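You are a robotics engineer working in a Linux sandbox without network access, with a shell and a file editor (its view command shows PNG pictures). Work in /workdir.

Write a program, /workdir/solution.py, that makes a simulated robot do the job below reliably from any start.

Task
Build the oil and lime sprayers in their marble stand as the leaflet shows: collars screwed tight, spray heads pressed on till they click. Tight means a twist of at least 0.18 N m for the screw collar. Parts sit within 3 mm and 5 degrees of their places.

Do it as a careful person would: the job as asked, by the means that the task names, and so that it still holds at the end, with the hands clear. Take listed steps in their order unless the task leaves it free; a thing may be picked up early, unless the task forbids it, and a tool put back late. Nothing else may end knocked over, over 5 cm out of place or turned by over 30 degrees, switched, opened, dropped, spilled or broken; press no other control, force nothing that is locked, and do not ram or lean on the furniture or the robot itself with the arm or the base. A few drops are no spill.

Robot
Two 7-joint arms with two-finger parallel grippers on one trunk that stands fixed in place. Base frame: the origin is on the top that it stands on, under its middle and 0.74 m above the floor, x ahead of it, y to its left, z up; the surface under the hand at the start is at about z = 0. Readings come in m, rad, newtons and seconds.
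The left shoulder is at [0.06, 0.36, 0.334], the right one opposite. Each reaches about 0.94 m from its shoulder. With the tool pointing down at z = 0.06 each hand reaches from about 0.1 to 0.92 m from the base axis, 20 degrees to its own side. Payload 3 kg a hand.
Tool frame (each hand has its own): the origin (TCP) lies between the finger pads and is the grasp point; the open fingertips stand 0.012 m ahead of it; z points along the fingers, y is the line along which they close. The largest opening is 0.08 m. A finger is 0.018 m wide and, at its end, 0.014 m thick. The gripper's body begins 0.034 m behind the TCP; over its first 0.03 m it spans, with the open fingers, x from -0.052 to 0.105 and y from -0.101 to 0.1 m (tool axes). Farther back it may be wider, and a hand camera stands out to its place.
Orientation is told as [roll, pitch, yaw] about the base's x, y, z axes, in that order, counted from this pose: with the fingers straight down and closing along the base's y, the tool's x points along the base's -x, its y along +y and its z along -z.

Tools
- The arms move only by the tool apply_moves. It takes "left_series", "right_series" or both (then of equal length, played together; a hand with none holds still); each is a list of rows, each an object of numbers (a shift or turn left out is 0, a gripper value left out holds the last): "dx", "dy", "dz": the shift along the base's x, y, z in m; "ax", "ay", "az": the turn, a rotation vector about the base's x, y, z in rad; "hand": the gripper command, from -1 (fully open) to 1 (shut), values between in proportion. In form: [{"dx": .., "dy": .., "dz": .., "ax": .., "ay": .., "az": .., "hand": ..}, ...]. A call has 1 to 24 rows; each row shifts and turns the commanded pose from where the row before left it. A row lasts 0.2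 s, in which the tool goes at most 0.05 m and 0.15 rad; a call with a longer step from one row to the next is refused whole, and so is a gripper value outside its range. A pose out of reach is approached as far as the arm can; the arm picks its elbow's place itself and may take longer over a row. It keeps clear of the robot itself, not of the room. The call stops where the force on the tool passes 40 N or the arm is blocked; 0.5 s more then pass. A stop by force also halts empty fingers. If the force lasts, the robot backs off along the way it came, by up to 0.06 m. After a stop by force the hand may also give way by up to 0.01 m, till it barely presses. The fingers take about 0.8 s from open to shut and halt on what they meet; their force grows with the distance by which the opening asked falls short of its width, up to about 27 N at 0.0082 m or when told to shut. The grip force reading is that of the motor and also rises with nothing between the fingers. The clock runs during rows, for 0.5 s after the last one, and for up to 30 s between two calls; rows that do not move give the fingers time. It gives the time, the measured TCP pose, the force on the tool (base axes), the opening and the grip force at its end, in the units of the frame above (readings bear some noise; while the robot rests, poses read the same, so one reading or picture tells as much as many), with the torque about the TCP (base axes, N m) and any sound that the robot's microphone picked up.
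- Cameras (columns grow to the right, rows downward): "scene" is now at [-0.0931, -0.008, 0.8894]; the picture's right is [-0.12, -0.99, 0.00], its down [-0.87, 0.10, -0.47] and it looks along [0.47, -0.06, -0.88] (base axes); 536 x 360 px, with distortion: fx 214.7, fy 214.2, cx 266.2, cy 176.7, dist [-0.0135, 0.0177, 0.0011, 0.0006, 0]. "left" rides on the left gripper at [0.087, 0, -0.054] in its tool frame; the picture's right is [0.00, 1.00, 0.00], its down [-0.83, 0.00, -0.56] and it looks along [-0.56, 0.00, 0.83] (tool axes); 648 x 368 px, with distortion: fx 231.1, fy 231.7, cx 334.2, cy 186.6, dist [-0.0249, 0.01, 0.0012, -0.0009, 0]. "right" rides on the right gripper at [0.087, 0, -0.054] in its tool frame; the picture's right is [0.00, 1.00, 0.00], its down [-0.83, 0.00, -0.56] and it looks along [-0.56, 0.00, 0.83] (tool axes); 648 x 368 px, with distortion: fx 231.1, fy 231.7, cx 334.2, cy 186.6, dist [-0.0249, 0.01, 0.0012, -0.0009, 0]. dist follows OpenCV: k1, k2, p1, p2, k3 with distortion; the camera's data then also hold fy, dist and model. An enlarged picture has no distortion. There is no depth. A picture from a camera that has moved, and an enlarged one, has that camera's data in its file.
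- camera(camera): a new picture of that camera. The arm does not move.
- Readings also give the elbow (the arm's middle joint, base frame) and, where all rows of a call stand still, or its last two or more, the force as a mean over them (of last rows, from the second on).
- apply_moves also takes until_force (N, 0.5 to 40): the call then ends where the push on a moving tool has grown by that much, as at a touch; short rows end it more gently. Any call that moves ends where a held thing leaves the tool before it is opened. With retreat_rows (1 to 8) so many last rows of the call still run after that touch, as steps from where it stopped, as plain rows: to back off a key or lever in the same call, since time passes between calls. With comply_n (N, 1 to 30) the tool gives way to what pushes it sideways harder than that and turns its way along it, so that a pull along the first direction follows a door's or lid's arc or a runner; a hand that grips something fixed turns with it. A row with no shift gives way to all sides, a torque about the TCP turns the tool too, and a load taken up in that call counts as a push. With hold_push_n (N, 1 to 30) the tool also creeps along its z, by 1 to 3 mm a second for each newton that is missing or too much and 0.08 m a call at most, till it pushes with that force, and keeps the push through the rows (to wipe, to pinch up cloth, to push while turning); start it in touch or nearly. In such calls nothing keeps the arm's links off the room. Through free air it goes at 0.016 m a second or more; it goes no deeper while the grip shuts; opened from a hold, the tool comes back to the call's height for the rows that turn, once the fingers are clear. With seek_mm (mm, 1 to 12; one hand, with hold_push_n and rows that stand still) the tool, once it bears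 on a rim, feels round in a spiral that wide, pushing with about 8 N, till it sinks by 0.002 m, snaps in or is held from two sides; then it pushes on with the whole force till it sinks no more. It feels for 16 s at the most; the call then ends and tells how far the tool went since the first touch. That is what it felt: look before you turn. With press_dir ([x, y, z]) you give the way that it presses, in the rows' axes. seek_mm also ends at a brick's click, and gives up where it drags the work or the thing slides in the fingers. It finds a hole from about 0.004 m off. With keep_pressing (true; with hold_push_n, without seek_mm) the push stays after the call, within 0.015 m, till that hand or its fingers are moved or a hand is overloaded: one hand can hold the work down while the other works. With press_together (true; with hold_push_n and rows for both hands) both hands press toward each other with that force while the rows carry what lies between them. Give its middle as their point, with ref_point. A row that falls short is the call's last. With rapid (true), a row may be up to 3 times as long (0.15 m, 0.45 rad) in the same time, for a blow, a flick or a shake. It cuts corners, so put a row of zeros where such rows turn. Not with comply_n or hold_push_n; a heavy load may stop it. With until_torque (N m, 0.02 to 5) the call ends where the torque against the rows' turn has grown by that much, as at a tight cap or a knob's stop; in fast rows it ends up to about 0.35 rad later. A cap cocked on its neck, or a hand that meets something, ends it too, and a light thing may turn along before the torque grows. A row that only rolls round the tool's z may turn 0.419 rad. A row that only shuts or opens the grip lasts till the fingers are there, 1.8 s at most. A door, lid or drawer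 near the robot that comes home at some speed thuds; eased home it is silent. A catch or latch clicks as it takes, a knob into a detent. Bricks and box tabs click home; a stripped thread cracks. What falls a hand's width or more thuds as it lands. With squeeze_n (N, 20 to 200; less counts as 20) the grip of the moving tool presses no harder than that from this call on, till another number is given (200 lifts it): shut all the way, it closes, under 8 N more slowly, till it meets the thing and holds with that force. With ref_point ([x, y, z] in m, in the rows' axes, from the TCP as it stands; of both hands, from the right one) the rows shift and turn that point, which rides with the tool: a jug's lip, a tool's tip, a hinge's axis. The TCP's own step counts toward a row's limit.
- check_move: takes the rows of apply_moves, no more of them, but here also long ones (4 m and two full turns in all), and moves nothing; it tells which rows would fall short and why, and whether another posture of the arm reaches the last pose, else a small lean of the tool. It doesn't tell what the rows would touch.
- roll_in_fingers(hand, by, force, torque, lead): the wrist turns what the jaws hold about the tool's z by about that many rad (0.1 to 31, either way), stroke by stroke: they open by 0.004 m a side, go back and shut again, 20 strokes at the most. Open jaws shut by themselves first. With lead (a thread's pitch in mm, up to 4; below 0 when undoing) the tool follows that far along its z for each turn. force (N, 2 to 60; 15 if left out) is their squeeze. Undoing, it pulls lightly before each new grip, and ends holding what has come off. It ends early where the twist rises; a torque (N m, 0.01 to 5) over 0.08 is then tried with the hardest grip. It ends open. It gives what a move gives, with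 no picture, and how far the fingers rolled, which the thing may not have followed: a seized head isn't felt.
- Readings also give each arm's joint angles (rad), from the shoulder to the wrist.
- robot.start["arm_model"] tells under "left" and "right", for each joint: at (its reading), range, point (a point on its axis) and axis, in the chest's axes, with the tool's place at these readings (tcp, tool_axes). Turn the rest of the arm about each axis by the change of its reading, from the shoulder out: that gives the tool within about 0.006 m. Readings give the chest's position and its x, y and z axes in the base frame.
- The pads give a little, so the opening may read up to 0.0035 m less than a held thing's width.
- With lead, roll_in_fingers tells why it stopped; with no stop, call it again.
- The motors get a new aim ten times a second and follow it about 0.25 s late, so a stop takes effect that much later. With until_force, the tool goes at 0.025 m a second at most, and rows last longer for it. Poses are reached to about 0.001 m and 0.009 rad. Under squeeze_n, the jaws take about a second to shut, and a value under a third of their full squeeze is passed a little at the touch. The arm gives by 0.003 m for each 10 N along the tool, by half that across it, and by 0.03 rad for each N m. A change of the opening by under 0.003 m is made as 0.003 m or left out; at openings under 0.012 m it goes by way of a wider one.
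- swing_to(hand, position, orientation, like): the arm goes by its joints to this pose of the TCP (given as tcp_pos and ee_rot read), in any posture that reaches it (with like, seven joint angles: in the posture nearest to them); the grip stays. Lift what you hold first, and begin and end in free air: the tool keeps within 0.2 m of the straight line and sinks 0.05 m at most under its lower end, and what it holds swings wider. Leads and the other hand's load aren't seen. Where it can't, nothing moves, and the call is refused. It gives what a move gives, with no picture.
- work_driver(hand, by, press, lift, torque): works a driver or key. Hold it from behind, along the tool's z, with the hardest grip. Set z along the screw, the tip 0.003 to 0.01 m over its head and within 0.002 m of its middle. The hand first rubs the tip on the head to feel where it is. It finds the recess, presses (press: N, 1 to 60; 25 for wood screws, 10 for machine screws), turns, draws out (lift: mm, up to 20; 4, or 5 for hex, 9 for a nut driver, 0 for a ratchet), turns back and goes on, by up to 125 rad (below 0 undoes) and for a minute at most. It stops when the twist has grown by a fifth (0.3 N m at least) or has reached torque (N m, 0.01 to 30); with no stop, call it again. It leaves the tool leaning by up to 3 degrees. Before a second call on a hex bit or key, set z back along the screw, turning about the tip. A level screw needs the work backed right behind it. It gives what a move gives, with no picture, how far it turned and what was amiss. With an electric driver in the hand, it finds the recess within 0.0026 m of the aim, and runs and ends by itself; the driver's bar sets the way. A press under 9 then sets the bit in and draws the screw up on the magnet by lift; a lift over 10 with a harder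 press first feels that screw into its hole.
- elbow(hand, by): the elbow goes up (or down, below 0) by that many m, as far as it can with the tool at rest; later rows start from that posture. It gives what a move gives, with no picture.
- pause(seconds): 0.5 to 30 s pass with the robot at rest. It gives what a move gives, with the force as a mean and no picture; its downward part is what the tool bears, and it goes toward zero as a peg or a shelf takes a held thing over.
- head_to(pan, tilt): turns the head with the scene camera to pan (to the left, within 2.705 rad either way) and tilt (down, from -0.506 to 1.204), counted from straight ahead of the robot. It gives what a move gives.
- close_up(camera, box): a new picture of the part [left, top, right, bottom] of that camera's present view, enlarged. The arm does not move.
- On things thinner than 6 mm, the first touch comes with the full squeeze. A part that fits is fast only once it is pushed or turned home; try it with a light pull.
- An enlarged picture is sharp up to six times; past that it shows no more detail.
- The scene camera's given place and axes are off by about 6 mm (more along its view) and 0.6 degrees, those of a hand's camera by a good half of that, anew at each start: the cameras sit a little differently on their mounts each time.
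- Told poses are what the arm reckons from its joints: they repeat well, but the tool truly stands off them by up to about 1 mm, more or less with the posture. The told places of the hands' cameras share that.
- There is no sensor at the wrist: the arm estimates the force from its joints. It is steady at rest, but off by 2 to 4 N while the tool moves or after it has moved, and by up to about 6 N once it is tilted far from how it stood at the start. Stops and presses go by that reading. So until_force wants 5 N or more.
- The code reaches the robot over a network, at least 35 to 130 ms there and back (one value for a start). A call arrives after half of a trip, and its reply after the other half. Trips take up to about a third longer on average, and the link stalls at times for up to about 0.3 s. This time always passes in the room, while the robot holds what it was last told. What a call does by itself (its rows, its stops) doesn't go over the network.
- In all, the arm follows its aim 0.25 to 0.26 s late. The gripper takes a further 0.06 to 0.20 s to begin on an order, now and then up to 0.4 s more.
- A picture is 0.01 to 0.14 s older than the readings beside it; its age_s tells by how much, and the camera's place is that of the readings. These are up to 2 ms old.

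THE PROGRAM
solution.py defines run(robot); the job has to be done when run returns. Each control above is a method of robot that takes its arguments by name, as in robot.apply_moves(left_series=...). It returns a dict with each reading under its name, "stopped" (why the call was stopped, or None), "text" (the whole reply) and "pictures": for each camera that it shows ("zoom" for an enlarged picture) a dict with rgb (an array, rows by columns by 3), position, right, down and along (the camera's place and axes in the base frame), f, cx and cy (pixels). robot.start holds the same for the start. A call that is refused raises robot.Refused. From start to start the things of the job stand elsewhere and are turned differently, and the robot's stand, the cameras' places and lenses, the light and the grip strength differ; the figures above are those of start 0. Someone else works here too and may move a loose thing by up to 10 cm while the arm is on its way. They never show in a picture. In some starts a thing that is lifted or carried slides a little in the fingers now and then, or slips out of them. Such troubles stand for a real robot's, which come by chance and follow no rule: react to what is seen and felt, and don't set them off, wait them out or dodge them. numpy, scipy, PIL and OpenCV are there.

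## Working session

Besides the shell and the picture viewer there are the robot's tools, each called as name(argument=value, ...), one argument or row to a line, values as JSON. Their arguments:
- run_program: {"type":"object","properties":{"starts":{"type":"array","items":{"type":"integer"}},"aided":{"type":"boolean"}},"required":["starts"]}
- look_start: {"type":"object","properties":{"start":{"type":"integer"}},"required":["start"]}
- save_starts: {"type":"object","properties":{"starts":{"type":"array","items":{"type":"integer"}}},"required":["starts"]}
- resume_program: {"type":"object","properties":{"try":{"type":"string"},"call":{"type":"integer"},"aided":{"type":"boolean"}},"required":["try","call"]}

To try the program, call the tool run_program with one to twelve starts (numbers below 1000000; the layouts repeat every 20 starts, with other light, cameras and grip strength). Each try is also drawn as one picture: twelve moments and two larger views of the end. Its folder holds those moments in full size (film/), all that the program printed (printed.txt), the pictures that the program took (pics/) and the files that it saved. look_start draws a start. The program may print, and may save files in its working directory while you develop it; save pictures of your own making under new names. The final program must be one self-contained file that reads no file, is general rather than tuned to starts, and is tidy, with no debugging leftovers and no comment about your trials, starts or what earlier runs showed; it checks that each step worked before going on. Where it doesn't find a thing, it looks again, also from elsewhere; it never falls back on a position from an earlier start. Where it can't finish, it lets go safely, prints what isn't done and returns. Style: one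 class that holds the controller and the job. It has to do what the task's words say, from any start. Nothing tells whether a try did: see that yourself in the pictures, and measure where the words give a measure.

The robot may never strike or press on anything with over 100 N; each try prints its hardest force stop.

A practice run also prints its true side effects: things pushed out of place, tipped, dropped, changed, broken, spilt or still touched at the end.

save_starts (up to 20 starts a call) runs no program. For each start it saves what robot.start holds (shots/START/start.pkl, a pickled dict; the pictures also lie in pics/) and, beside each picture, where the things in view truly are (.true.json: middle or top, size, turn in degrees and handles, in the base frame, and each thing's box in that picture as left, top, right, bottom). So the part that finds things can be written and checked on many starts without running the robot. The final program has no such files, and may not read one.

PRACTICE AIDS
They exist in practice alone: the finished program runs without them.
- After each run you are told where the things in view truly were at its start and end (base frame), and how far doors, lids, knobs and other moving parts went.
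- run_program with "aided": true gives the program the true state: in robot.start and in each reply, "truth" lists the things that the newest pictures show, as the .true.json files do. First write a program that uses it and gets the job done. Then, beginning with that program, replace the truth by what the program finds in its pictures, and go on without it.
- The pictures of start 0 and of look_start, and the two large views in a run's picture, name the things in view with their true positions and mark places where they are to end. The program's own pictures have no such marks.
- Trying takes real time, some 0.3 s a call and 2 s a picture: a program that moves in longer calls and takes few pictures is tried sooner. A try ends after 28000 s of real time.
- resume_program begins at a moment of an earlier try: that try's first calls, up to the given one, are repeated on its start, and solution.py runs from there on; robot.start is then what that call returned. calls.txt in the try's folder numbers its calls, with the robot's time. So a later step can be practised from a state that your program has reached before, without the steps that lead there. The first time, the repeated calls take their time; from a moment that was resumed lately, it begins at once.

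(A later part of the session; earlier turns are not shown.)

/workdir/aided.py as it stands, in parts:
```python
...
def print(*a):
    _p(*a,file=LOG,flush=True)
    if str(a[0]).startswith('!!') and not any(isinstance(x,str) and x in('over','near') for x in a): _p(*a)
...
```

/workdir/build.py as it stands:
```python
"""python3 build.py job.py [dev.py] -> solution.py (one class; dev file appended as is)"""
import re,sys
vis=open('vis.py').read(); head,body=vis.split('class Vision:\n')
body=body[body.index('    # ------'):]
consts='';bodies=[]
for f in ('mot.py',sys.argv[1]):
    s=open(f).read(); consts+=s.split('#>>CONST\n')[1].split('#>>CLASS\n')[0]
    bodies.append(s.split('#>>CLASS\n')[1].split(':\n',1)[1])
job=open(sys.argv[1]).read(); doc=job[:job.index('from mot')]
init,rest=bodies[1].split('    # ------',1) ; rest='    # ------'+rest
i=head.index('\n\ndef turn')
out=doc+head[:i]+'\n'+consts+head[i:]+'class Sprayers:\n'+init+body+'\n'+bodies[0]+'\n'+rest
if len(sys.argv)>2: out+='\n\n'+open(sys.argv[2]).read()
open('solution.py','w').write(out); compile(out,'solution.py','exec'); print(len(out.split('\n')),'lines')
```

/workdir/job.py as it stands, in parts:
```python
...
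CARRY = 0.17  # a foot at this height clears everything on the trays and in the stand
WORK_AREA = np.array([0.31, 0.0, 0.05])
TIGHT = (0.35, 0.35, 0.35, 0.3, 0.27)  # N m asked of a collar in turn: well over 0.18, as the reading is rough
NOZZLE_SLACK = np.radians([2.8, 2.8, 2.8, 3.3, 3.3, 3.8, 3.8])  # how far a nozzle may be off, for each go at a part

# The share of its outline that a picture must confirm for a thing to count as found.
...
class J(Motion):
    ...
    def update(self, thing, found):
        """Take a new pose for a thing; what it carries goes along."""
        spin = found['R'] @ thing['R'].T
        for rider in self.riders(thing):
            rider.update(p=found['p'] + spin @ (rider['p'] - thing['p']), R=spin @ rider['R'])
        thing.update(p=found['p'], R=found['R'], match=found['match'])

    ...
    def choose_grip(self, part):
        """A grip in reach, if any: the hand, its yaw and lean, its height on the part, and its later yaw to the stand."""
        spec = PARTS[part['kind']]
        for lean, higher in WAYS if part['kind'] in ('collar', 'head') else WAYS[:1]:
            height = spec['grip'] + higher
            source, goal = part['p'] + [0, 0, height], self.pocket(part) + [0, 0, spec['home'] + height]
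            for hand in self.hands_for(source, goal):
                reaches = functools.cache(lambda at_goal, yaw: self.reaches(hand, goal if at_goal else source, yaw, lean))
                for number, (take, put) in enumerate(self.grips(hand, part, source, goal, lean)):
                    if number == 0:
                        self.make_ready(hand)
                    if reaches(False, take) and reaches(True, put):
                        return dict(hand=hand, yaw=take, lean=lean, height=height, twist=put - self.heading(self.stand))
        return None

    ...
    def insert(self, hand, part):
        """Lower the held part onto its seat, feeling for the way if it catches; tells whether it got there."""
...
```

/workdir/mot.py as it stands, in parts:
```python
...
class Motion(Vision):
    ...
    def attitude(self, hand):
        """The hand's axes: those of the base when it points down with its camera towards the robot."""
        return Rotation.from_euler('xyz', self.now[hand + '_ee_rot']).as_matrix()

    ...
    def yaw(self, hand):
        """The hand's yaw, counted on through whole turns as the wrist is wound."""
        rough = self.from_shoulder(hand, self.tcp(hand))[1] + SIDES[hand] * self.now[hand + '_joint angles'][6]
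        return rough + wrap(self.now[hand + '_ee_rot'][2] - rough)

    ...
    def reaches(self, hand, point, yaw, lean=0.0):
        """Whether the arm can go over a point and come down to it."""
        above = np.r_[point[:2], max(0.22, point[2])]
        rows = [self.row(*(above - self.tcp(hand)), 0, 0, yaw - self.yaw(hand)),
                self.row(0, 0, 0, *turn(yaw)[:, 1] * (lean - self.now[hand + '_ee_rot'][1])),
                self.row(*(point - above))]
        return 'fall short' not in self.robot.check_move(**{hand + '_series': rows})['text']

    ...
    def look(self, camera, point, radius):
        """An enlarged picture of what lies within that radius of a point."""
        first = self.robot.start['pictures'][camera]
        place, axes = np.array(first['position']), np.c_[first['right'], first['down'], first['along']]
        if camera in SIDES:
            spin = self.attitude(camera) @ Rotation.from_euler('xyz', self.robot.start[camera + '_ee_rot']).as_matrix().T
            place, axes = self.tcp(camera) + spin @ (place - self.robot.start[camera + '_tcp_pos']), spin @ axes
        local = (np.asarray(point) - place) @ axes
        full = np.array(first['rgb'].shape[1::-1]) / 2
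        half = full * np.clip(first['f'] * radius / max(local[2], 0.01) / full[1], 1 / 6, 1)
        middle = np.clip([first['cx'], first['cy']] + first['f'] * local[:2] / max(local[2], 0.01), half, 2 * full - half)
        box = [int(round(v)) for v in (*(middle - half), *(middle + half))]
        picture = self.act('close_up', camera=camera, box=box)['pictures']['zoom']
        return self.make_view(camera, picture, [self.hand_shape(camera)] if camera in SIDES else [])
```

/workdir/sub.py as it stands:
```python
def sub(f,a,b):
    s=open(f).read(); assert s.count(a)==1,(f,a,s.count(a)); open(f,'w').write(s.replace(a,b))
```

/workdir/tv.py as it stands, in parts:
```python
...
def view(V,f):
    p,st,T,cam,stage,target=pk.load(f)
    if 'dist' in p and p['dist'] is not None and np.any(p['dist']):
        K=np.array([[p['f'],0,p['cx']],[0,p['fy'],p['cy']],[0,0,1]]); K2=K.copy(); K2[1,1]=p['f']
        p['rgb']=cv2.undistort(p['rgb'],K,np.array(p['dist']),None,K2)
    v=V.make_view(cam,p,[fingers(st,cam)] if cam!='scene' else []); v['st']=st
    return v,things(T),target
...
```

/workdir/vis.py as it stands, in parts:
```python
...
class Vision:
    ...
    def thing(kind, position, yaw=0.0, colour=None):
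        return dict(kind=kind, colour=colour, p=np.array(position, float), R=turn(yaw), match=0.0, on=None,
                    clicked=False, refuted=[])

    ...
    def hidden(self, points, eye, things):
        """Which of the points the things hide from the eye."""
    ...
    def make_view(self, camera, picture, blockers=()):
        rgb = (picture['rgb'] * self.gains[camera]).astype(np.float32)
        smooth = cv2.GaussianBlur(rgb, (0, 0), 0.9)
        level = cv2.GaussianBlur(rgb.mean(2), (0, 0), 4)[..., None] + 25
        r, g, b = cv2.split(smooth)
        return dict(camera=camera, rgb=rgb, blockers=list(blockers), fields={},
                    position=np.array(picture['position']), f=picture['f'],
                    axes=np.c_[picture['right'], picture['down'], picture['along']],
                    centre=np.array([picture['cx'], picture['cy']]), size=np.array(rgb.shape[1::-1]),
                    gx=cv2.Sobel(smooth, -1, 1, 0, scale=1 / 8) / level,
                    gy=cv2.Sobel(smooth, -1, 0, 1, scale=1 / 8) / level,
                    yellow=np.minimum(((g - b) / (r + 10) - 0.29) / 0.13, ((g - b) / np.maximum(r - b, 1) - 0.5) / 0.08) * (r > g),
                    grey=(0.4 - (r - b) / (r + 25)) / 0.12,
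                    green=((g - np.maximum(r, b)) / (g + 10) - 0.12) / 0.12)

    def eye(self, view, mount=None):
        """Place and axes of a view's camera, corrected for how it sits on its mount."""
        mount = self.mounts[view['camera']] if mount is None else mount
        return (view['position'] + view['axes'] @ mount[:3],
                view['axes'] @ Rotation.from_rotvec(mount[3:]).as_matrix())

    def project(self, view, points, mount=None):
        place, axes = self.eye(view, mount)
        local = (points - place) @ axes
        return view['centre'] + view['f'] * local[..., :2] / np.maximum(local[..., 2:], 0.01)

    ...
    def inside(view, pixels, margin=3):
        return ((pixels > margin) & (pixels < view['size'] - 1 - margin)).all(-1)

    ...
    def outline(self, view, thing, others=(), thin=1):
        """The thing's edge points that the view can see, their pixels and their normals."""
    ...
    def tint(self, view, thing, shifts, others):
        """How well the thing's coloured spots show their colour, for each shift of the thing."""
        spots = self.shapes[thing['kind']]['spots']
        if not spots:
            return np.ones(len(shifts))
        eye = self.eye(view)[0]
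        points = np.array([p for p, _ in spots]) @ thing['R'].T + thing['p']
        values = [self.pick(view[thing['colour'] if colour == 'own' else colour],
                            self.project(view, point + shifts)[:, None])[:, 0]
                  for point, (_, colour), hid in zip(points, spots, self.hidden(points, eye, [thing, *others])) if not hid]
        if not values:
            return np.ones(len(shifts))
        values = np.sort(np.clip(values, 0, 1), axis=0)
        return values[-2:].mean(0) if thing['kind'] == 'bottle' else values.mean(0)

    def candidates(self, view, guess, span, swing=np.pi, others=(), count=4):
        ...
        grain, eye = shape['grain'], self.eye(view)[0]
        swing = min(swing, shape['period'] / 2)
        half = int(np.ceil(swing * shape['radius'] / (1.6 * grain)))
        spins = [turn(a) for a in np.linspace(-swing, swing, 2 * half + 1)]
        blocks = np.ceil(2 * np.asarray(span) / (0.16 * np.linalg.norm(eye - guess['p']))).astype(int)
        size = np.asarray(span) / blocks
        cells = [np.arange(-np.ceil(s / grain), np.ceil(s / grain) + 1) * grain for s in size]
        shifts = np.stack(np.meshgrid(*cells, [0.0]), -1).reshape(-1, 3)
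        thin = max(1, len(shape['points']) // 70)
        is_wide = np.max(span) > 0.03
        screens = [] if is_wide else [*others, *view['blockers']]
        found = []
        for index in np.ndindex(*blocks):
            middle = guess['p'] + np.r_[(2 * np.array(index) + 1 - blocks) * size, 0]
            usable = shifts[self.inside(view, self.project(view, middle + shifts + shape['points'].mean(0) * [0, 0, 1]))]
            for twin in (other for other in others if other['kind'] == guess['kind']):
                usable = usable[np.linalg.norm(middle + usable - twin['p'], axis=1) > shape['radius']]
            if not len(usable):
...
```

```bash
cd /workdir && awk 'length>120{print FILENAME": "FNR": "$0}' vis.py mot.py job.py
```

```text
vis.py: 40:         spots=[((0, 0, 18), 'own')] + [((9.6 * np.cos(a), 9.6 * np.sin(a), 9), 'own') for a in np.arange(8) * np.pi / 4],
vis.py: 190:                     yellow=np.minimum(((g - b) / (r + 10) - 0.29) / 0.13, ((g - b) / np.maximum(r - b, 1) - 0.5) / 0.08) * (r > g),
vis.py: 305:         hits = np.concatenate([[], *(p['clarity'] * np.exp(-0.5 * (p['miss'] / (1.5 * p['slack'])) ** 2) for p in pairs)])
vis.py: 328:         points, _, normals = self.outline(view, thing, [*others, *view['blockers']], max(1, len(shape['points']) // 150))
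vis.py: 347:                   for point, (_, colour), hid in zip(points, spots, self.hidden(points, eye, [thing, *others])) if not hid]
vis.py: 370:             usable = shifts[self.inside(view, self.project(view, middle + shifts + shape['points'].mean(0) * [0, 0, 1]))]
mot.py: 155:             spin = self.attitude(camera) @ Rotation.from_euler('xyz', self.robot.start[camera + '_ee_rot']).as_matrix().T
mot.py: 160:         middle = np.clip([first['cx'], first['cy']] + first['f'] * local[:2] / max(local[2], 0.01), half, 2 * full - half)
job.py: 140:             pump.update(p=self.holder['p'] + self.holder['R'] @ [x, 0, 0.009], match=self.holder['match'], on=self.holder)
job.py: 156:             for aside, height, yaw in ((0.04, 0.26, 0), (-0.04, 0.2, 0), (0, 0.155, 0), (0, 0.155, 1.5), (0, 0.155, -1.5)):
job.py: 288:         """A grip in reach, if any: the hand, its yaw and lean, its height on the part, and its later yaw to the stand."""
job.py: 294:                 reaches = functools.cache(lambda at_goal, yaw: self.reaches(hand, goal if at_goal else source, yaw, lean))
job.py: 507:         """Screw or press the seated part home, if it needs that and lies square in the hand; tells whether it is fast."""
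```

```bash
cd /workdir && cat > /tmp/e.py <<'EOF'
import sys; sys.path.insert(0,'/workdir')
from sub import sub
sub('vis.py', """        spots=[((0, 0, 18), 'own')] + [((9.6 * np.cos(a), 9.6 * np.sin(a), 9), 'own') for a in np.arange(8) * np.pi / 4],
""", """        spots=[((0, 0, 18), 'own'),
               *(((9.6 * np.cos(a), 9.6 * np.sin(a), 9), 'own') for a in np.arange(8) * np.pi / 4)],
""")
sub('vis.py', """        r, g, b = cv2.split(smooth)
""", """        r, g, b = cv2.split(smooth)
        rich, pure = (g - b) / (r + 10), (g - b) / np.maximum(r - b, 1)
""")
sub('vis.py', """np.minimum(((g - b) / (r + 10) - 0.29) / 0.13, ((g - b) / np.maximum(r - b, 1) - 0.5) / 0.08) * (r > g)""",
 """np.minimum((rich - 0.29) / 0.13, (pure - 0.5) / 0.08) * (r > g)""")
sub('vis.py', """        hits = np.concatenate([[], *(p['clarity'] * np.exp(-0.5 * (p['miss'] / (1.5 * p['slack'])) ** 2) for p in pairs)])
""", """        hits = [p['clarity'] * np.exp(-0.5 * (p['miss'] / (1.5 * p['slack'])) ** 2) for p in pairs]
        hits = np.concatenate([[], *hits])
""")
sub('vis.py', """        points, _, normals = self.outline(view, thing, [*others, *view['blockers']], max(1, len(shape['points']) // 150))
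""", """        thin = max(1, len(shape['points']) // 150)
        points, _, normals = self.outline(view, thing, [*others, *view['blockers']], thin)
""")
sub('vis.py', """        eye = self.eye(view)[0]
        points = np.array([p for p, _ in spots]) @ thing['R'].T + thing['p']
""", """        points = np.array([p for p, _ in spots]) @ thing['R'].T + thing['p']
        covered = self.hidden(points, self.eye(view)[0], [thing, *others])
""")
sub('vis.py', """zip(points, spots, self.hidden(points, eye, [thing, *others])) if not hid]""", """zip(points, spots, covered) if not hid]""")
sub('vis.py', """            usable = shifts[self.inside(view, self.project(view, middle + shifts + shape['points'].mean(0) * [0, 0, 1]))]
""", """            usable = shifts[self.inside(view, self.project(view, middle + shifts + waist))]
""")
sub('vis.py', """        thin = max(1, len(shape['points']) // 70)
""", """        thin, waist = max(1, len(shape['points']) // 70), shape['points'].mean(0) * [0, 0, 1]
""")
sub('mot.py', """            spin = self.attitude(camera) @ Rotation.from_euler('xyz', self.robot.start[camera + '_ee_rot']).as_matrix().T
""", """            first_attitude = Rotation.from_euler('xyz', self.robot.start[camera + '_ee_rot']).as_matrix()
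            spin = self.attitude(camera) @ first_attitude.T
""")
sub('mot.py', """        full = np.array(first['rgb'].shape[1::-1]) / 2
        half = full * np.clip(first['f'] * radius / max(local[2], 0.01) / full[1], 1 / 6, 1)
        middle = np.clip([first['cx'], first['cy']] + first['f'] * local[:2] / max(local[2], 0.01), half, 2 * full - half)
""", """        full, scale = np.array(first['rgb'].shape[1::-1]) / 2, first['f'] / max(local[2], 0.01)
        half = full * np.clip(scale * radius / full[1], 1 / 6, 1)
        middle = np.clip([first['cx'], first['cy']] + scale * local[:2], half, 2 * full - half)
""")
sub('job.py', """            pump.update(p=self.holder['p'] + self.holder['R'] @ [x, 0, 0.009], match=self.holder['match'], on=self.holder)
""", """            place = self.holder['p'] + self.holder['R'] @ [x, 0, 0.009]
            pump.update(p=place, match=self.holder['match'], on=self.holder)
""")
sub('job.py', """            for aside, height, yaw in ((0.04, 0.26, 0), (-0.04, 0.2, 0), (0, 0.155, 0), (0, 0.155, 1.5), (0, 0.155, -1.5)):
""", """            for aside, height, yaw in STAND_VIEWS:
""")
sub('job.py', """WORK_AREA = np.array([0.31, 0.0, 0.05])
""", """WORK_AREA = np.array([0.31, 0.0, 0.05])
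# Where a hand looks at the stand from, to measure its camera's mount: how far aside, how high, its yaw.
STAND_VIEWS = ((0.04, 0.26, 0), (-0.04, 0.2, 0), (0, 0.155, 0), (0, 0.155, 1.5), (0, 0.155, -1.5))
""")
sub('job.py', '''"""A grip in reach, if any: the hand, its yaw and lean, its height on the part, and its later yaw to the stand."""''',
 '''"""A grip in reach, if any: the hand, its yaw and lean, its height on the part, its later yaw to the stand."""''')
sub('job.py', """                reaches = functools.cache(lambda at_goal, yaw: self.reaches(hand, goal if at_goal else source, yaw, lean))
""", """                reaches = functools.cache(lambda end, yaw: self.reaches(hand, (source, goal)[end], yaw, lean))
""")
sub('job.py', "if reaches(False, take) and reaches(True, put):", "if reaches(0, take) and reaches(1, put):")
sub('job.py', '''"""Screw or press the seated part home, if it needs that and lies square in the hand; tells whether it is fast."""''',
 '''"""Screw or press the seated part home, if it needs that and lies square in the hand; tells if it is fast."""''')
EOF
python3 /tmp/e.py && python3 build.py job.py && awk 'length>120' solution.py | wc -l; python3 - <<'EOF'
import ast,builtins,re
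src=open('/workdir/solution.py').read(); t=ast.parse(src)
cls=[n for n in t.body if isinstance(n,ast.ClassDef)][0]
for f in cls.body:
    if isinstance(f,ast.FunctionDef):
        n=len(re.findall(r'\b'+f.name+r'\b',src))
        if n<2: print('unused',f.name)
        # unused locals / undefined names
        stores={x.id for x in ast.walk(f) if isinstance(x,ast.Name) and isinstance(x.ctx,ast.Store)}|{a.arg for x in ast.walk(f) if isinstance(x,ast.arguments) for a in x.args+([x.vararg] if x.vararg else [])+([x.kwarg] if x.kwarg else [])}|{x.name for x in ast.walk(f) if isinstance(x,(ast.FunctionDef,ast.ExceptHandler))}
        loads={x.id for x in ast.walk(f) if isinstance(x,ast.Name) and isinstance(x.ctx,ast.Load)}
        glob={x.id for n in t.body if isinstance(n,ast.Assign) for x in ast.walk(n) if isinstance(x,ast.Name) and isinstance(x.ctx,ast.Store)}|{'np','cv2','Rotation','least_squares','itemgetter','functools','contextlib','turn','wrap'}
        u=stores-loads-{'_',f.name,'self'}; d=loads-stores-glob-set(dir(builtins))
        if u or d: print(f.name,'unused',u,'undef',d)
for g in [x.id for n in t.body if isinstance(n,ast.Assign) for x in n.targets]:
    if len(re.findall(r'\b'+g+r'\b',src))<2: print('unused const',g)
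EOF
```

```text
1177 lines
0
unused __init__
screw unused {'collar'} undef set()
```

run_program(
  starts=[200,201,202,203,204,205,206,207,208,209],
  aided=false,
)

```text
start 200: the program ran to its end; ended at 673 s after 382 calls; force stops 0; side effects: none; picture: runs/048_start200/film.png
truly, at the start (base frame, m): marble stand middle [0.35, -0.095, 0.015], turned -141.0 degrees; oil sprayer bottle middle [0.365, 0.17, 0.056], turned -90.0 degrees; spray pump middle [0.358, -0.26, 0.074], turned -81.0 degrees; lime juice bottle middle [0.365, 0.08, 0.056], turned -90.0 degrees; spray pump middle [0.369, -0.331, 0.074], turned -81.0 degrees; screw collar middle [0.269, -0.27, 0.012], turned -81.0 degrees; yellow spray head middle [0.277, 0.085, 0.013], turned -90.0 degrees; screw collar middle [0.281, -0.349, 0.012], turned -81.0 degrees; green spray head middle [0.277, 0.165, 0.013], turned -90.0 degrees; pump holder middle [0.364, -0.295, 0.056], turned -81.0 degrees; sprayer leaflet middle [0.566, -0.146, 0.133], turned -87.0 degrees; orange napkin middle [0.464, -0.525, 0.019], its own corners [[0.527, -0.49, 0.018], [0.559, -0.611, 0.021], [0.444, -0.645, 0.001], [0.387, -0.42, 0.001]], 38% lying open; grey tray middle [0.325, 0.125, 0.007], turned -90.0 degrees; black tray middle [0.319, -0.302, 0.007], turned -81.0 degrees
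truly, at the end (base frame, m): marble stand middle [0.35, -0.095, 0.015], turned -142.0 degrees; oil sprayer bottle middle [0.379, -0.072, 0.06], turned -140.0 degrees; spray pump middle [0.378, -0.072, 0.079], turned -53.0 degrees; lime juice bottle middle [0.321, -0.118, 0.06], turned -50.0 degrees; spray pump middle [0.322, -0.118, 0.079], turned -142.0 degrees; screw collar middle [0.379, -0.072, 0.109], turned 151.0 degrees; yellow spray head middle [0.378, -0.072, 0.139], turned -142.0 degrees; screw collar middle [0.321, -0.118, 0.109], turned -125.0 degrees; green spray head middle [0.322, -0.118, 0.139], turned -141.0 degrees

start 201: the program ran to its end; ended at 632 s after 356 calls; force stops 2, the hardest at 40 N; side effects: none; picture: runs/048_start201/film.png
truly, at the start (base frame, m): marble stand middle [0.288, -0.035, 0.015], turned -14.0 degrees; oil sprayer bottle middle [0.365, 0.27, 0.056], turned -90.0 degrees; spray pump middle [0.357, -0.166, 0.074], turned -87.0 degrees; lime juice bottle middle [0.365, 0.18, 0.056], turned -90.0 degrees; spray pump middle [0.36, -0.238, 0.074], turned -87.0 degrees; screw collar middle [0.266, -0.167, 0.012], turned -87.0 degrees; yellow spray head middle [0.277, 0.185, 0.013], turned -90.0 degrees; screw collar middle [0.27, -0.246, 0.012], turned -87.0 degrees; green spray head middle [0.277, 0.265, 0.013], turned -90.0 degrees; sprayer leaflet middle [0.57, -0.005, 0.133], turned -81.0 degrees; pump holder middle [0.358, -0.202, 0.056], turned -87.0 degrees; orange napkin middle [0.464, -0.425, 0.019], its own corners [[0.526, -0.39, 0.018], [0.559, -0.511, 0.021], [0.444, -0.545, 0.001], [0.387, -0.32, 0.001]], 38% lying open; black tray middle [0.313, -0.204, 0.007], turned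 -87.0 degrees; grey tray middle [0.325, 0.225, 0.007], turned -90.0 degrees
truly, at the end (base frame, m): marble stand middle [0.288, -0.034, 0.015], turned -21.0 degrees; oil sprayer bottle middle [0.254, -0.02, 0.06], turned -111.0 degrees; spray pump middle [0.254, -0.02, 0.079], turned -109.0 degrees; lime juice bottle middle [0.323, -0.047, 0.06], turned -111.0 degrees; spray pump middle [0.322, -0.047, 0.079], turned -107.0 degrees; screw collar middle [0.323, -0.047, 0.109], turned 26.0 degrees; yellow spray head middle [0.254, -0.02, 0.139], turned -22.0 degrees; screw collar middle [0.254, -0.02, 0.109], turned -158.0 degrees; green spray head middle [0.322, -0.047, 0.139], turned -21.0 degrees

start 202: the program ran to its end; ended at 674 s after 362 calls; force stops 0; side effects: none; picture: runs/048_start202/film.png
truly, at the start (base frame, m): marble stand middle [0.293, 0.024, 0.015], turned -7.0 degrees; oil sprayer bottle middle [0.351, 0.253, 0.056], turned -81.0 degrees; spray pump middle [0.365, -0.167, 0.074], turned -92.0 degrees; lime juice bottle middle [0.365, 0.165, 0.056], turned -81.0 degrees; spray pump middle [0.363, -0.239, 0.074], turned -92.0 degrees; screw collar middle [0.275, -0.161, 0.012], turned -92.0 degrees; yellow spray head middle [0.277, 0.155, 0.013], turned -81.0 degrees; screw collar middle [0.273, -0.241, 0.012], turned -92.0 degrees; green spray head middle [0.264, 0.234, 0.013], turned -81.0 degrees; sprayer leaflet middle [0.577, -0.003, 0.133], turned -93.0 degrees; pump holder middle [0.364, -0.203, 0.056], turned -92.0 degrees; grey tray middle [0.318, 0.203, 0.007], turned -81.0 degrees; black tray middle [0.319, -0.202, 0.007], turned -92.0 degrees; orange napkin middle [0.464, -0.425, 0.019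], its own corners [[0.526, -0.39, 0.018], [0.559, -0.511, 0.021], [0.444, -0.545, 0.001], [0.387, -0.32, 0.001]], 38% lying open
truly, at the end (base frame, m): marble stand middle [0.293, 0.025, 0.015], turned -7.0 degrees; oil sprayer bottle middle [0.257, 0.03, 0.06], turned -97.0 degrees; lime juice bottle middle [0.33, 0.02, 0.06], turned -97.0 degrees; spray pump middle [0.33, 0.02, 0.079], turned -97.0 degrees; screw collar middle [0.33, 0.02, 0.109], turned 103.0 degrees; yellow spray head middle [0.257, 0.03, 0.139], turned -8.0 degrees; screw collar middle [0.257, 0.03, 0.109], turned -80.0 degrees; green spray head middle [0.33, 0.02, 0.139], turned -8.0 degrees

start 203: the program ran to its end; ended at 672 s after 343 calls; force stops 0; side effects: none; picture: runs/048_start203/film.png
truly, at the start (base frame, m): marble stand middle [0.327, -0.002, 0.015], turned -156.0 degrees; oil sprayer bottle middle [0.365, 0.238, 0.056], turned -95.0 degrees; spray pump middle [0.36, -0.162, 0.074], turned -83.0 degrees; lime juice bottle middle [0.357, 0.148, 0.056], turned -95.0 degrees; spray pump middle [0.369, -0.233, 0.074], turned -83.0 degrees; screw collar middle [0.27, -0.169, 0.012], turned -83.0 degrees; yellow spray head middle [0.27, 0.16, 0.013], turned -95.0 degrees; screw collar middle [0.28, -0.248, 0.012], turned -83.0 degrees; green spray head middle [0.277, 0.24, 0.013], turned -95.0 degrees; sprayer leaflet middle [0.559, -0.058, 0.133], turned -94.0 degrees; grey tray middle [0.321, 0.196, 0.007], turned -95.0 degrees; pump holder middle [0.364, -0.197, 0.056], turned -83.0 degrees; orange napkin middle [0.464, -0.425, 0.019], its own corners [[0.526, -0.39, 0.018], [0.559, -0.511, 0.021], [0.444, -0.545, 0.001], [0.387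, -0.32, 0.001]], 38% lying open
truly, at the end (base frame, m): marble stand middle [0.326, -0.001, 0.015], turned -158.0 degrees; oil sprayer bottle middle [0.361, 0.014, 0.06], turned -67.0 degrees; spray pump middle [0.361, 0.014, 0.079], turned -64.0 degrees; lime juice bottle middle [0.292, -0.014, 0.06], turned -158.0 degrees; spray pump middle [0.291, -0.014, 0.079], turned -91.0 degrees; screw collar middle [0.292, -0.014, 0.109], turned -49.0 degrees; yellow spray head middle [0.361, 0.014, 0.139], turned -159.0 degrees; screw collar middle [0.361, 0.014, 0.109], turned 127.0 degrees; green spray head middle [0.291, -0.014, 0.139], turned -160.0 degrees

start 204: the program ran to its end; ended at 686 s after 364 calls; force stops 0; side effects: none; picture: runs/048_start204/film.png
truly, at the start (base frame, m): marble stand middle [0.28, -0.024, 0.015], turned 99.0 degrees; oil sprayer bottle middle [0.315, 0.22, 0.056], turned -90.0 degrees; spray pump middle [0.303, -0.195, 0.074], turned -73.0 degrees; lime juice bottle middle [0.315, 0.13, 0.056], turned -90.0 degrees; spray pump middle [0.325, -0.264, 0.074], turned -73.0 degrees; screw collar middle [0.216, -0.218, 0.012], turned -73.0 degrees; yellow spray head middle [0.227, 0.135, 0.013], turned -90.0 degrees; screw collar middle [0.24, -0.294, 0.012], turned -73.0 degrees; green spray head middle [0.227, 0.215, 0.013], turned -90.0 degrees; sprayer leaflet middle [0.521, -0.009, 0.133], turned -89.0 degrees; pump holder middle [0.314, -0.229, 0.056], turned -73.0 degrees; black tray middle [0.271, -0.243, 0.007], turned -73.0 degrees; orange napkin middle [0.414, -0.475, 0.019], its own corners [[0.476, -0.44, 0.018], [0.509, -0.561, 0.021], [0.394, -0.595, 0.001], [0.337, -0.37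, 0.001]], 38% lying open; grey tray middle [0.275, 0.175, 0.007], turned -90.0 degrees
truly, at the end (base frame, m): marble stand middle [0.28, -0.03, 0.015], turned 88.0 degrees; oil sprayer bottle middle [0.279, -0.067, 0.06], turned -91.0 degrees; lime juice bottle middle [0.281, 0.007, 0.06], turned -92.0 degrees; spray pump middle [0.281, 0.008, 0.079], turned -180.0 degrees; screw collar middle [0.279, -0.067, 0.109], turned -69.0 degrees; yellow spray head middle [0.279, -0.067, 0.139], turned 88.0 degrees; screw collar middle [0.281, 0.007, 0.109], turned -165.0 degrees; green spray head middle [0.281, 0.008, 0.139], turned 87.0 degrees

start 205: the program ran to its end; ended at 638 s after 346 calls; force stops 0; side effects: none; picture: runs/048_start205/film.png
truly, at the start (base frame, m): marble stand middle [0.287, -0.013, 0.015], turned 91.0 degrees; oil sprayer bottle middle [0.365, 0.261, 0.056], turned -87.0 degrees; spray pump middle [0.37, -0.169, 0.074], turned -90.0 degrees; lime juice bottle middle [0.369, 0.171, 0.056], turned -87.0 degrees; spray pump middle [0.37, -0.241, 0.074], turned -90.0 degrees; screw collar middle [0.28, -0.165, 0.012], turned -90.0 degrees; yellow spray head middle [0.281, 0.172, 0.013], turned -87.0 degrees; screw collar middle [0.28, -0.245, 0.012], turned -90.0 degrees; green spray head middle [0.277, 0.252, 0.013], turned -87.0 degrees; sprayer leaflet middle [0.561, -0.001, 0.133], turned -89.0 degrees; grey tray middle [0.327, 0.214, 0.007], turned -87.0 degrees; pump holder middle [0.37, -0.205, 0.056], turned -90.0 degrees; orange napkin middle [0.464, -0.425, 0.019], its own corners [[0.526, -0.39, 0.018], [0.559, -0.511, 0.021], [0.444, -0.545, 0.001], [0.387, -0.32, 0.001]], 38% lying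 open; black tray middle [0.325, -0.205, 0.007], turned -90.0 degrees
truly, at the end (base frame, m): marble stand middle [0.288, -0.012, 0.015], turned 88.0 degrees; oil sprayer bottle middle [0.286, -0.049, 0.06], turned -92.0 degrees; lime juice bottle middle [0.289, 0.026, 0.06], turned -92.0 degrees; spray pump middle [0.288, 0.026, 0.079], turned -90.0 degrees; screw collar middle [0.286, -0.049, 0.109], turned -138.0 degrees; yellow spray head middle [0.286, -0.049, 0.139], turned 89.0 degrees; screw collar middle [0.289, 0.026, 0.109], turned -171.0 degrees; green spray head middle [0.288, 0.026, 0.139], turned 88.0 degrees

start 206: the program ran to its end; ended at 714 s after 382 calls; force stops 0; side effects: none; picture: runs/048_start206/film.png
truly, at the start (base frame, m): marble stand middle [0.345, 0.11, 0.015], turned -14.0 degrees; oil sprayer bottle middle [0.365, 0.32, 0.056], turned -90.0 degrees; spray pump middle [0.371, -0.116, 0.074], turned -89.0 degrees; lime juice bottle middle [0.365, 0.23, 0.056], turned -90.0 degrees; spray pump middle [0.373, -0.188, 0.074], turned -89.0 degrees; screw collar middle [0.281, -0.114, 0.012], turned -89.0 degrees; yellow spray head middle [0.277, 0.235, 0.013], turned -90.0 degrees; screw collar middle [0.283, -0.194, 0.012], turned -89.0 degrees; green spray head middle [0.277, 0.315, 0.013], turned -90.0 degrees; grey tray middle [0.325, 0.275, 0.007], turned -90.0 degrees; sprayer leaflet middle [0.563, 0.118, 0.133], turned -86.0 degrees; pump holder middle [0.372, -0.152, 0.056], turned -89.0 degrees; orange napkin middle [0.464, -0.375, 0.019], its own corners [[0.526, -0.34, 0.018], [0.559, -0.461, 0.021], [0.444, -0.495, 0.001], [0.387, -0.27, 0.001]], 38% lying open; black tray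 middle [0.327, -0.153, 0.007], turned -89.0 degrees
truly, at the end (base frame, m): marble stand middle [0.345, 0.106, 0.015], turned -21.0 degrees; oil sprayer bottle middle [0.31, 0.12, 0.06], turned 160.0 degrees; spray pump middle [0.31, 0.12, 0.079], turned -112.0 degrees; lime juice bottle middle [0.38, 0.093, 0.06], turned -112.0 degrees; spray pump middle [0.379, 0.094, 0.079], turned -112.0 degrees; screw collar middle [0.31, 0.12, 0.109], turned -110.0 degrees; yellow spray head middle [0.31, 0.12, 0.139], turned -21.0 degrees; screw collar middle [0.38, 0.093, 0.109], turned 83.0 degrees; green spray head middle [0.379, 0.094, 0.139], turned -21.0 degrees

start 207: the program ran to its end; ended at 642 s after 336 calls; force stops 0; side effects: none; picture: runs/048_start207/film.png
truly, at the start (base frame, m): marble stand middle [0.343, -0.036, 0.015], turned 77.0 degrees; oil sprayer bottle middle [0.365, 0.22, 0.056], turned -90.0 degrees; spray pump middle [0.372, -0.216, 0.074], turned -89.0 degrees; lime juice bottle middle [0.365, 0.13, 0.056], turned -90.0 degrees; spray pump middle [0.372, -0.288, 0.074], turned -89.0 degrees; screw collar middle [0.282, -0.213, 0.012], turned -89.0 degrees; yellow spray head middle [0.277, 0.135, 0.013], turned -90.0 degrees; screw collar middle [0.282, -0.293, 0.012], turned -89.0 degrees; green spray head middle [0.277, 0.215, 0.013], turned -90.0 degrees; sprayer leaflet middle [0.564, -0.048, 0.133], turned -94.0 degrees; pump holder middle [0.372, -0.252, 0.056], turned -89.0 degrees; orange napkin middle [0.464, -0.475, 0.019], its own corners [[0.526, -0.44, 0.018], [0.559, -0.561, 0.021], [0.444, -0.595, 0.001], [0.387, -0.37, 0.001]], 38% lying open; grey tray middle [0.325, 0.175,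 0.007], turned -90.0 degrees; black tray middle [0.327, -0.253, 0.007], turned -89.0 degrees
truly, at the end (base frame, m): marble stand middle [0.341, -0.032, 0.015], turned 74.0 degrees; oil sprayer bottle middle [0.331, -0.067, 0.06], turned -16.0 degrees; lime juice bottle middle [0.352, 0.004, 0.06], turned -106.0 degrees; spray pump middle [0.351, 0.005, 0.079], turned -17.0 degrees; screw collar middle [0.352, 0.004, 0.109], turned -172.0 degrees; yellow spray head middle [0.331, -0.067, 0.139], turned 73.0 degrees; screw collar middle [0.331, -0.067, 0.109], turned -94.0 degrees; green spray head middle [0.351, 0.005, 0.139], turned 74.0 degrees

start 208: the program ran to its end; ended at 665 s after 369 calls; force stops 0; side effects: none; picture: runs/048_start208/film.png
truly, at the start (base frame, m): marble stand middle [0.352, 0.016, 0.015], turned -74.0 degrees; oil sprayer bottle middle [0.365, 0.27, 0.056], turned -90.0 degrees; spray pump middle [0.372, -0.152, 0.074], turned -91.0 degrees; lime juice bottle middle [0.365, 0.18, 0.056], turned -90.0 degrees; spray pump middle [0.37, -0.224, 0.074], turned -91.0 degrees; screw collar middle [0.282, -0.145, 0.012], turned -91.0 degrees; yellow spray head middle [0.277, 0.185, 0.013], turned -90.0 degrees; screw collar middle [0.28, -0.225, 0.012], turned -91.0 degrees; green spray head middle [0.277, 0.265, 0.013], turned -90.0 degrees; sprayer leaflet middle [0.574, 0.094, 0.133], turned -87.0 degrees; pump holder middle [0.371, -0.188, 0.056], turned -91.0 degrees; orange napkin middle [0.464, -0.425, 0.019], its own corners [[0.526, -0.39, 0.018], [0.559, -0.511, 0.021], [0.444, -0.545, 0.001], [0.387, -0.32, 0.001]], 38% lying open; grey tray middle [0.325, 0.225, 0.007], turned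 -90.0 degrees; black tray middle [0.326, -0.186, 0.007], turned -91.0 degrees
truly, at the end (base frame, m): marble stand middle [0.35, 0.016, 0.015], turned -80.0 degrees; oil sprayer bottle middle [0.343, 0.053, 0.06], turned -170.0 degrees; spray pump middle [0.343, 0.053, 0.079], turned -83.0 degrees; lime juice bottle middle [0.357, -0.02, 0.06], turned -80.0 degrees; spray pump middle [0.357, -0.021, 0.079], turned -172.0 degrees; screw collar middle [0.343, 0.053, 0.109], turned -135.0 degrees; yellow spray head middle [0.343, 0.053, 0.139], turned -82.0 degrees; screw collar middle [0.357, -0.02, 0.109], turned -121.0 degrees; green spray head middle [0.357, -0.021, 0.139], turned -82.0 degrees

start 209: the program ran to its end; ended at 189 s after 116 calls; force stops 0; side effects: none; picture: runs/048_start209/film.png
truly, at the start (base frame, m): marble stand middle [0.371, -0.003, 0.015], turned 68.0 degrees; oil sprayer bottle middle [0.361, 0.256, 0.056], turned -88.0 degrees; spray pump middle [0.37, -0.169, 0.074], turned -90.0 degrees; lime juice bottle middle [0.364, 0.166, 0.056], turned -88.0 degrees; spray pump middle [0.37, -0.241, 0.074], turned -90.0 degrees; screw collar middle [0.28, -0.165, 0.012], turned -90.0 degrees; yellow spray head middle [0.275, 0.168, 0.013], turned -88.0 degrees; screw collar middle [0.28, -0.245, 0.012], turned -90.0 degrees; green spray head middle [0.273, 0.248, 0.013], turned -88.0 degrees; sprayer leaflet middle [0.564, -0.004, 0.133], turned -88.0 degrees; pump holder middle [0.37, -0.205, 0.056], turned -90.0 degrees; orange napkin middle [0.464, -0.425, 0.019], its own corners [[0.526, -0.39, 0.018], [0.559, -0.511, 0.021], [0.444, -0.545, 0.001], [0.387, -0.32, 0.001]], 38% lying open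; grey tray middle [0.322, 0.21, 0.007], turned -88.0 degrees; black tray middle [0.325, -0.205, 0.007], turned -90.0 degrees
truly, at the end (base frame, m): marble stand middle [0.371, -0.003, 0.015], turned 68.0 degrees; oil sprayer bottle middle [0.358, -0.037, 0.06], turned -113.0 degrees; spray pump middle [0.37, -0.169, 0.074], turned -90.0 degrees; lime juice bottle middle [0.352, 0.238, 0.026], turned 59.0 degrees; spray pump middle [0.37, -0.241, 0.074], turned -90.0 degrees; screw collar middle [0.28, -0.165, 0.012], turned -90.0 degrees; yellow spray head middle [0.275, 0.169, 0.013], turned -88.0 degrees; screw collar middle [0.28, -0.245, 0.012], turned -90.0 degrees; green spray head middle [0.273, 0.249, 0.013], turned -88.0 degrees
Stopped: could not find: bottle.
Not done: lime bottle, oil pump, lime pump, oil collar, lime collar, oil head, lime head.
```

View /workdir/runs/048_start209/film.png

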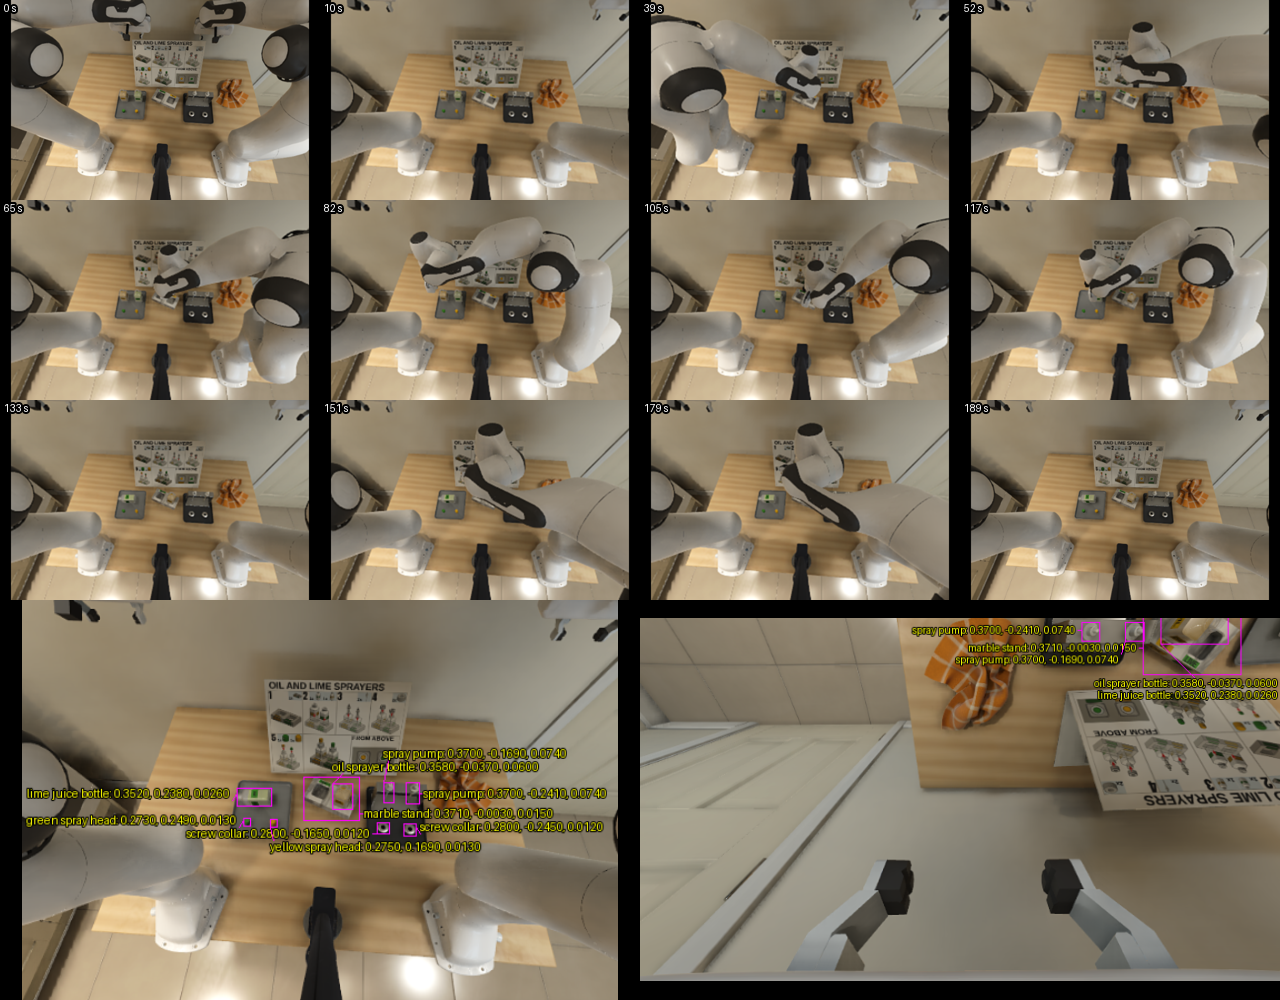

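```bash
cd /workdir; cp solution.py final_v1.py; sed -n 70,116p runs/048_start209/calls.txt | cut -c1-200; ls runs/048_start209/pics | tail -30 | tr '\n' ' '; grep -n -i "stop" runs/048_start201/calls.txt | cut -c1-200 | head -30
```

```text
70 110.8 s apply_moves
71 113.1 s apply_moves
72 113.2 s close_up
73 113.3 s check_move
74 113.4 s check_move
75 114.3 s apply_moves
76 115.5 s apply_moves
77 115.6 s close_up
78 116.6 s apply_moves
79 121.2 s apply_moves
80 122.8 s apply_moves
81 124.4 s apply_moves
82 124.5 s check_move
83 124.5 s check_move
84 125.7 s apply_moves
85 126.6 s apply_moves
86 126.7 s close_up
87 128.3 s apply_moves
88 132.8 s apply_moves
89 132.9 s close_up
90 133.5 s close_up
91 134.1 s close_up
92 138.6 s apply_moves
93 138.6 s close_up
94 141.7 s apply_moves
95 141.7 s close_up
96 147.1 s apply_moves
97 151.1 s apply_moves
98 151.1 s close_up
99 154.4 s apply_moves
100 154.4 s close_up
101 159.9 s apply_moves
102 160.0 s close_up
103 160.6 s close_up
104 161.2 s close_up
105 165.7 s apply_moves
106 165.7 s close_up
107 168.6 s apply_moves
108 168.9 s close_up
109 174.3 s apply_moves
110 175.3 s swing_to
111 179.3 s apply_moves
112 179.3 s close_up
113 182.4 s apply_moves
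114 182.4 s close_up
115 187.8 s apply_moves
116 188.9 s swing_to
103_zoom.json 103_zoom.png 107_zoom.json 107_zoom.png 108_zoom.json 108_zoom.png 109_zoom.json 109_zoom.png 111_zoom.json 111_zoom.png 114_zoom.json 114_zoom.png 118_zoom.json 118_zoom.png 120_zoom.json 120_zoom.png 123_zoom.json 123_zoom.png 124_zoom.json 124_zoom.png 125_zoom.json 125_zoom.png 127_zoom.json 127_zoom.png 130_zoom.json 130_zoom.png 135_zoom.json 135_zoom.png 137_zoom.json 137_zoom.png 
```

```bash
cd /workdir && cat sl.py; python3 - <<'EOF'
import glob,re
from PIL import Image
fs=sorted(glob.glob('/workdir/runs/048_start209/pics/*_zoom.png'))
print([f[-12:-9] for f in fs])
sel=fs[-19:-10]
W=Image.new('RGB',(1296,3*246))
for i,f in enumerate(sel):
    W.paste(Image.open(f).convert('RGB').resize((432,246)),((i%3)*432,(i//3)*246))
W.save('/workdir/my/m.png'); print([f[-12:-9] for f in sel])
EOF
grep -l "give_up\|left the tool\|slipped\|leaves" runs/0[234]*/log.txt | tr '\n' ' '
```

```text
import re,glob,sys
for f in sorted(glob.glob('runs/'+sys.argv[1]+'*/log.txt')):
    out=[];cur=None;kind=None
    for l in open(f):
        m=re.match(r'\s*([\d.]+)\s+==== (\w+) (\w)',l)
        if m: kind=m[2][0]+m[3]
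        m=re.search(r'^\s*([\d.]+)\s+(grasp|check_grip True).*held \[\s*([-\d.]+)\s+([-\d.]+)\s+([-\d.]+)\s*\]',l)
        if m:
            v=[float(m[i]) for i in (3,4,5)]
            if m[2]=='grasp': cur=v; t0=float(m[1])
            elif cur:
                if abs(v[2]-cur[2])>2.5 or abs(v[0]-cur[0])>2.5: out.append('%s@%.0f+%.0f(%.0f,%.0f)'%(kind,t0,float(m[1])-t0,v[0]-cur[0],v[2]-cur[2]))
                cur=v
        if 'left the tool' in l: out.append('%s OUT@%s'%(kind,l.split()[0]))
    if out: print(f[5:-8],' '.join(out))
['009', '010', '013', '015', '017', '020', '024', '031', '033', '035', '038', '042', '056', '061', '068', '072', '073', '080', '081', '087', '092', '103', '107', '108', '109', '111', '114', '118', '120', '123', '124', '125', '127', '130', '135', '137']
['080', '081', '087', '092', '103', '107', '108', '109', '111']
runs/022_start21/log.txt runs/027_start50/log.txt runs/029_start58/log.txt runs/030_start60/log.txt runs/031_start68/log.txt runs/038_start1000/log.txt runs/045_start1017/log.txt 
```

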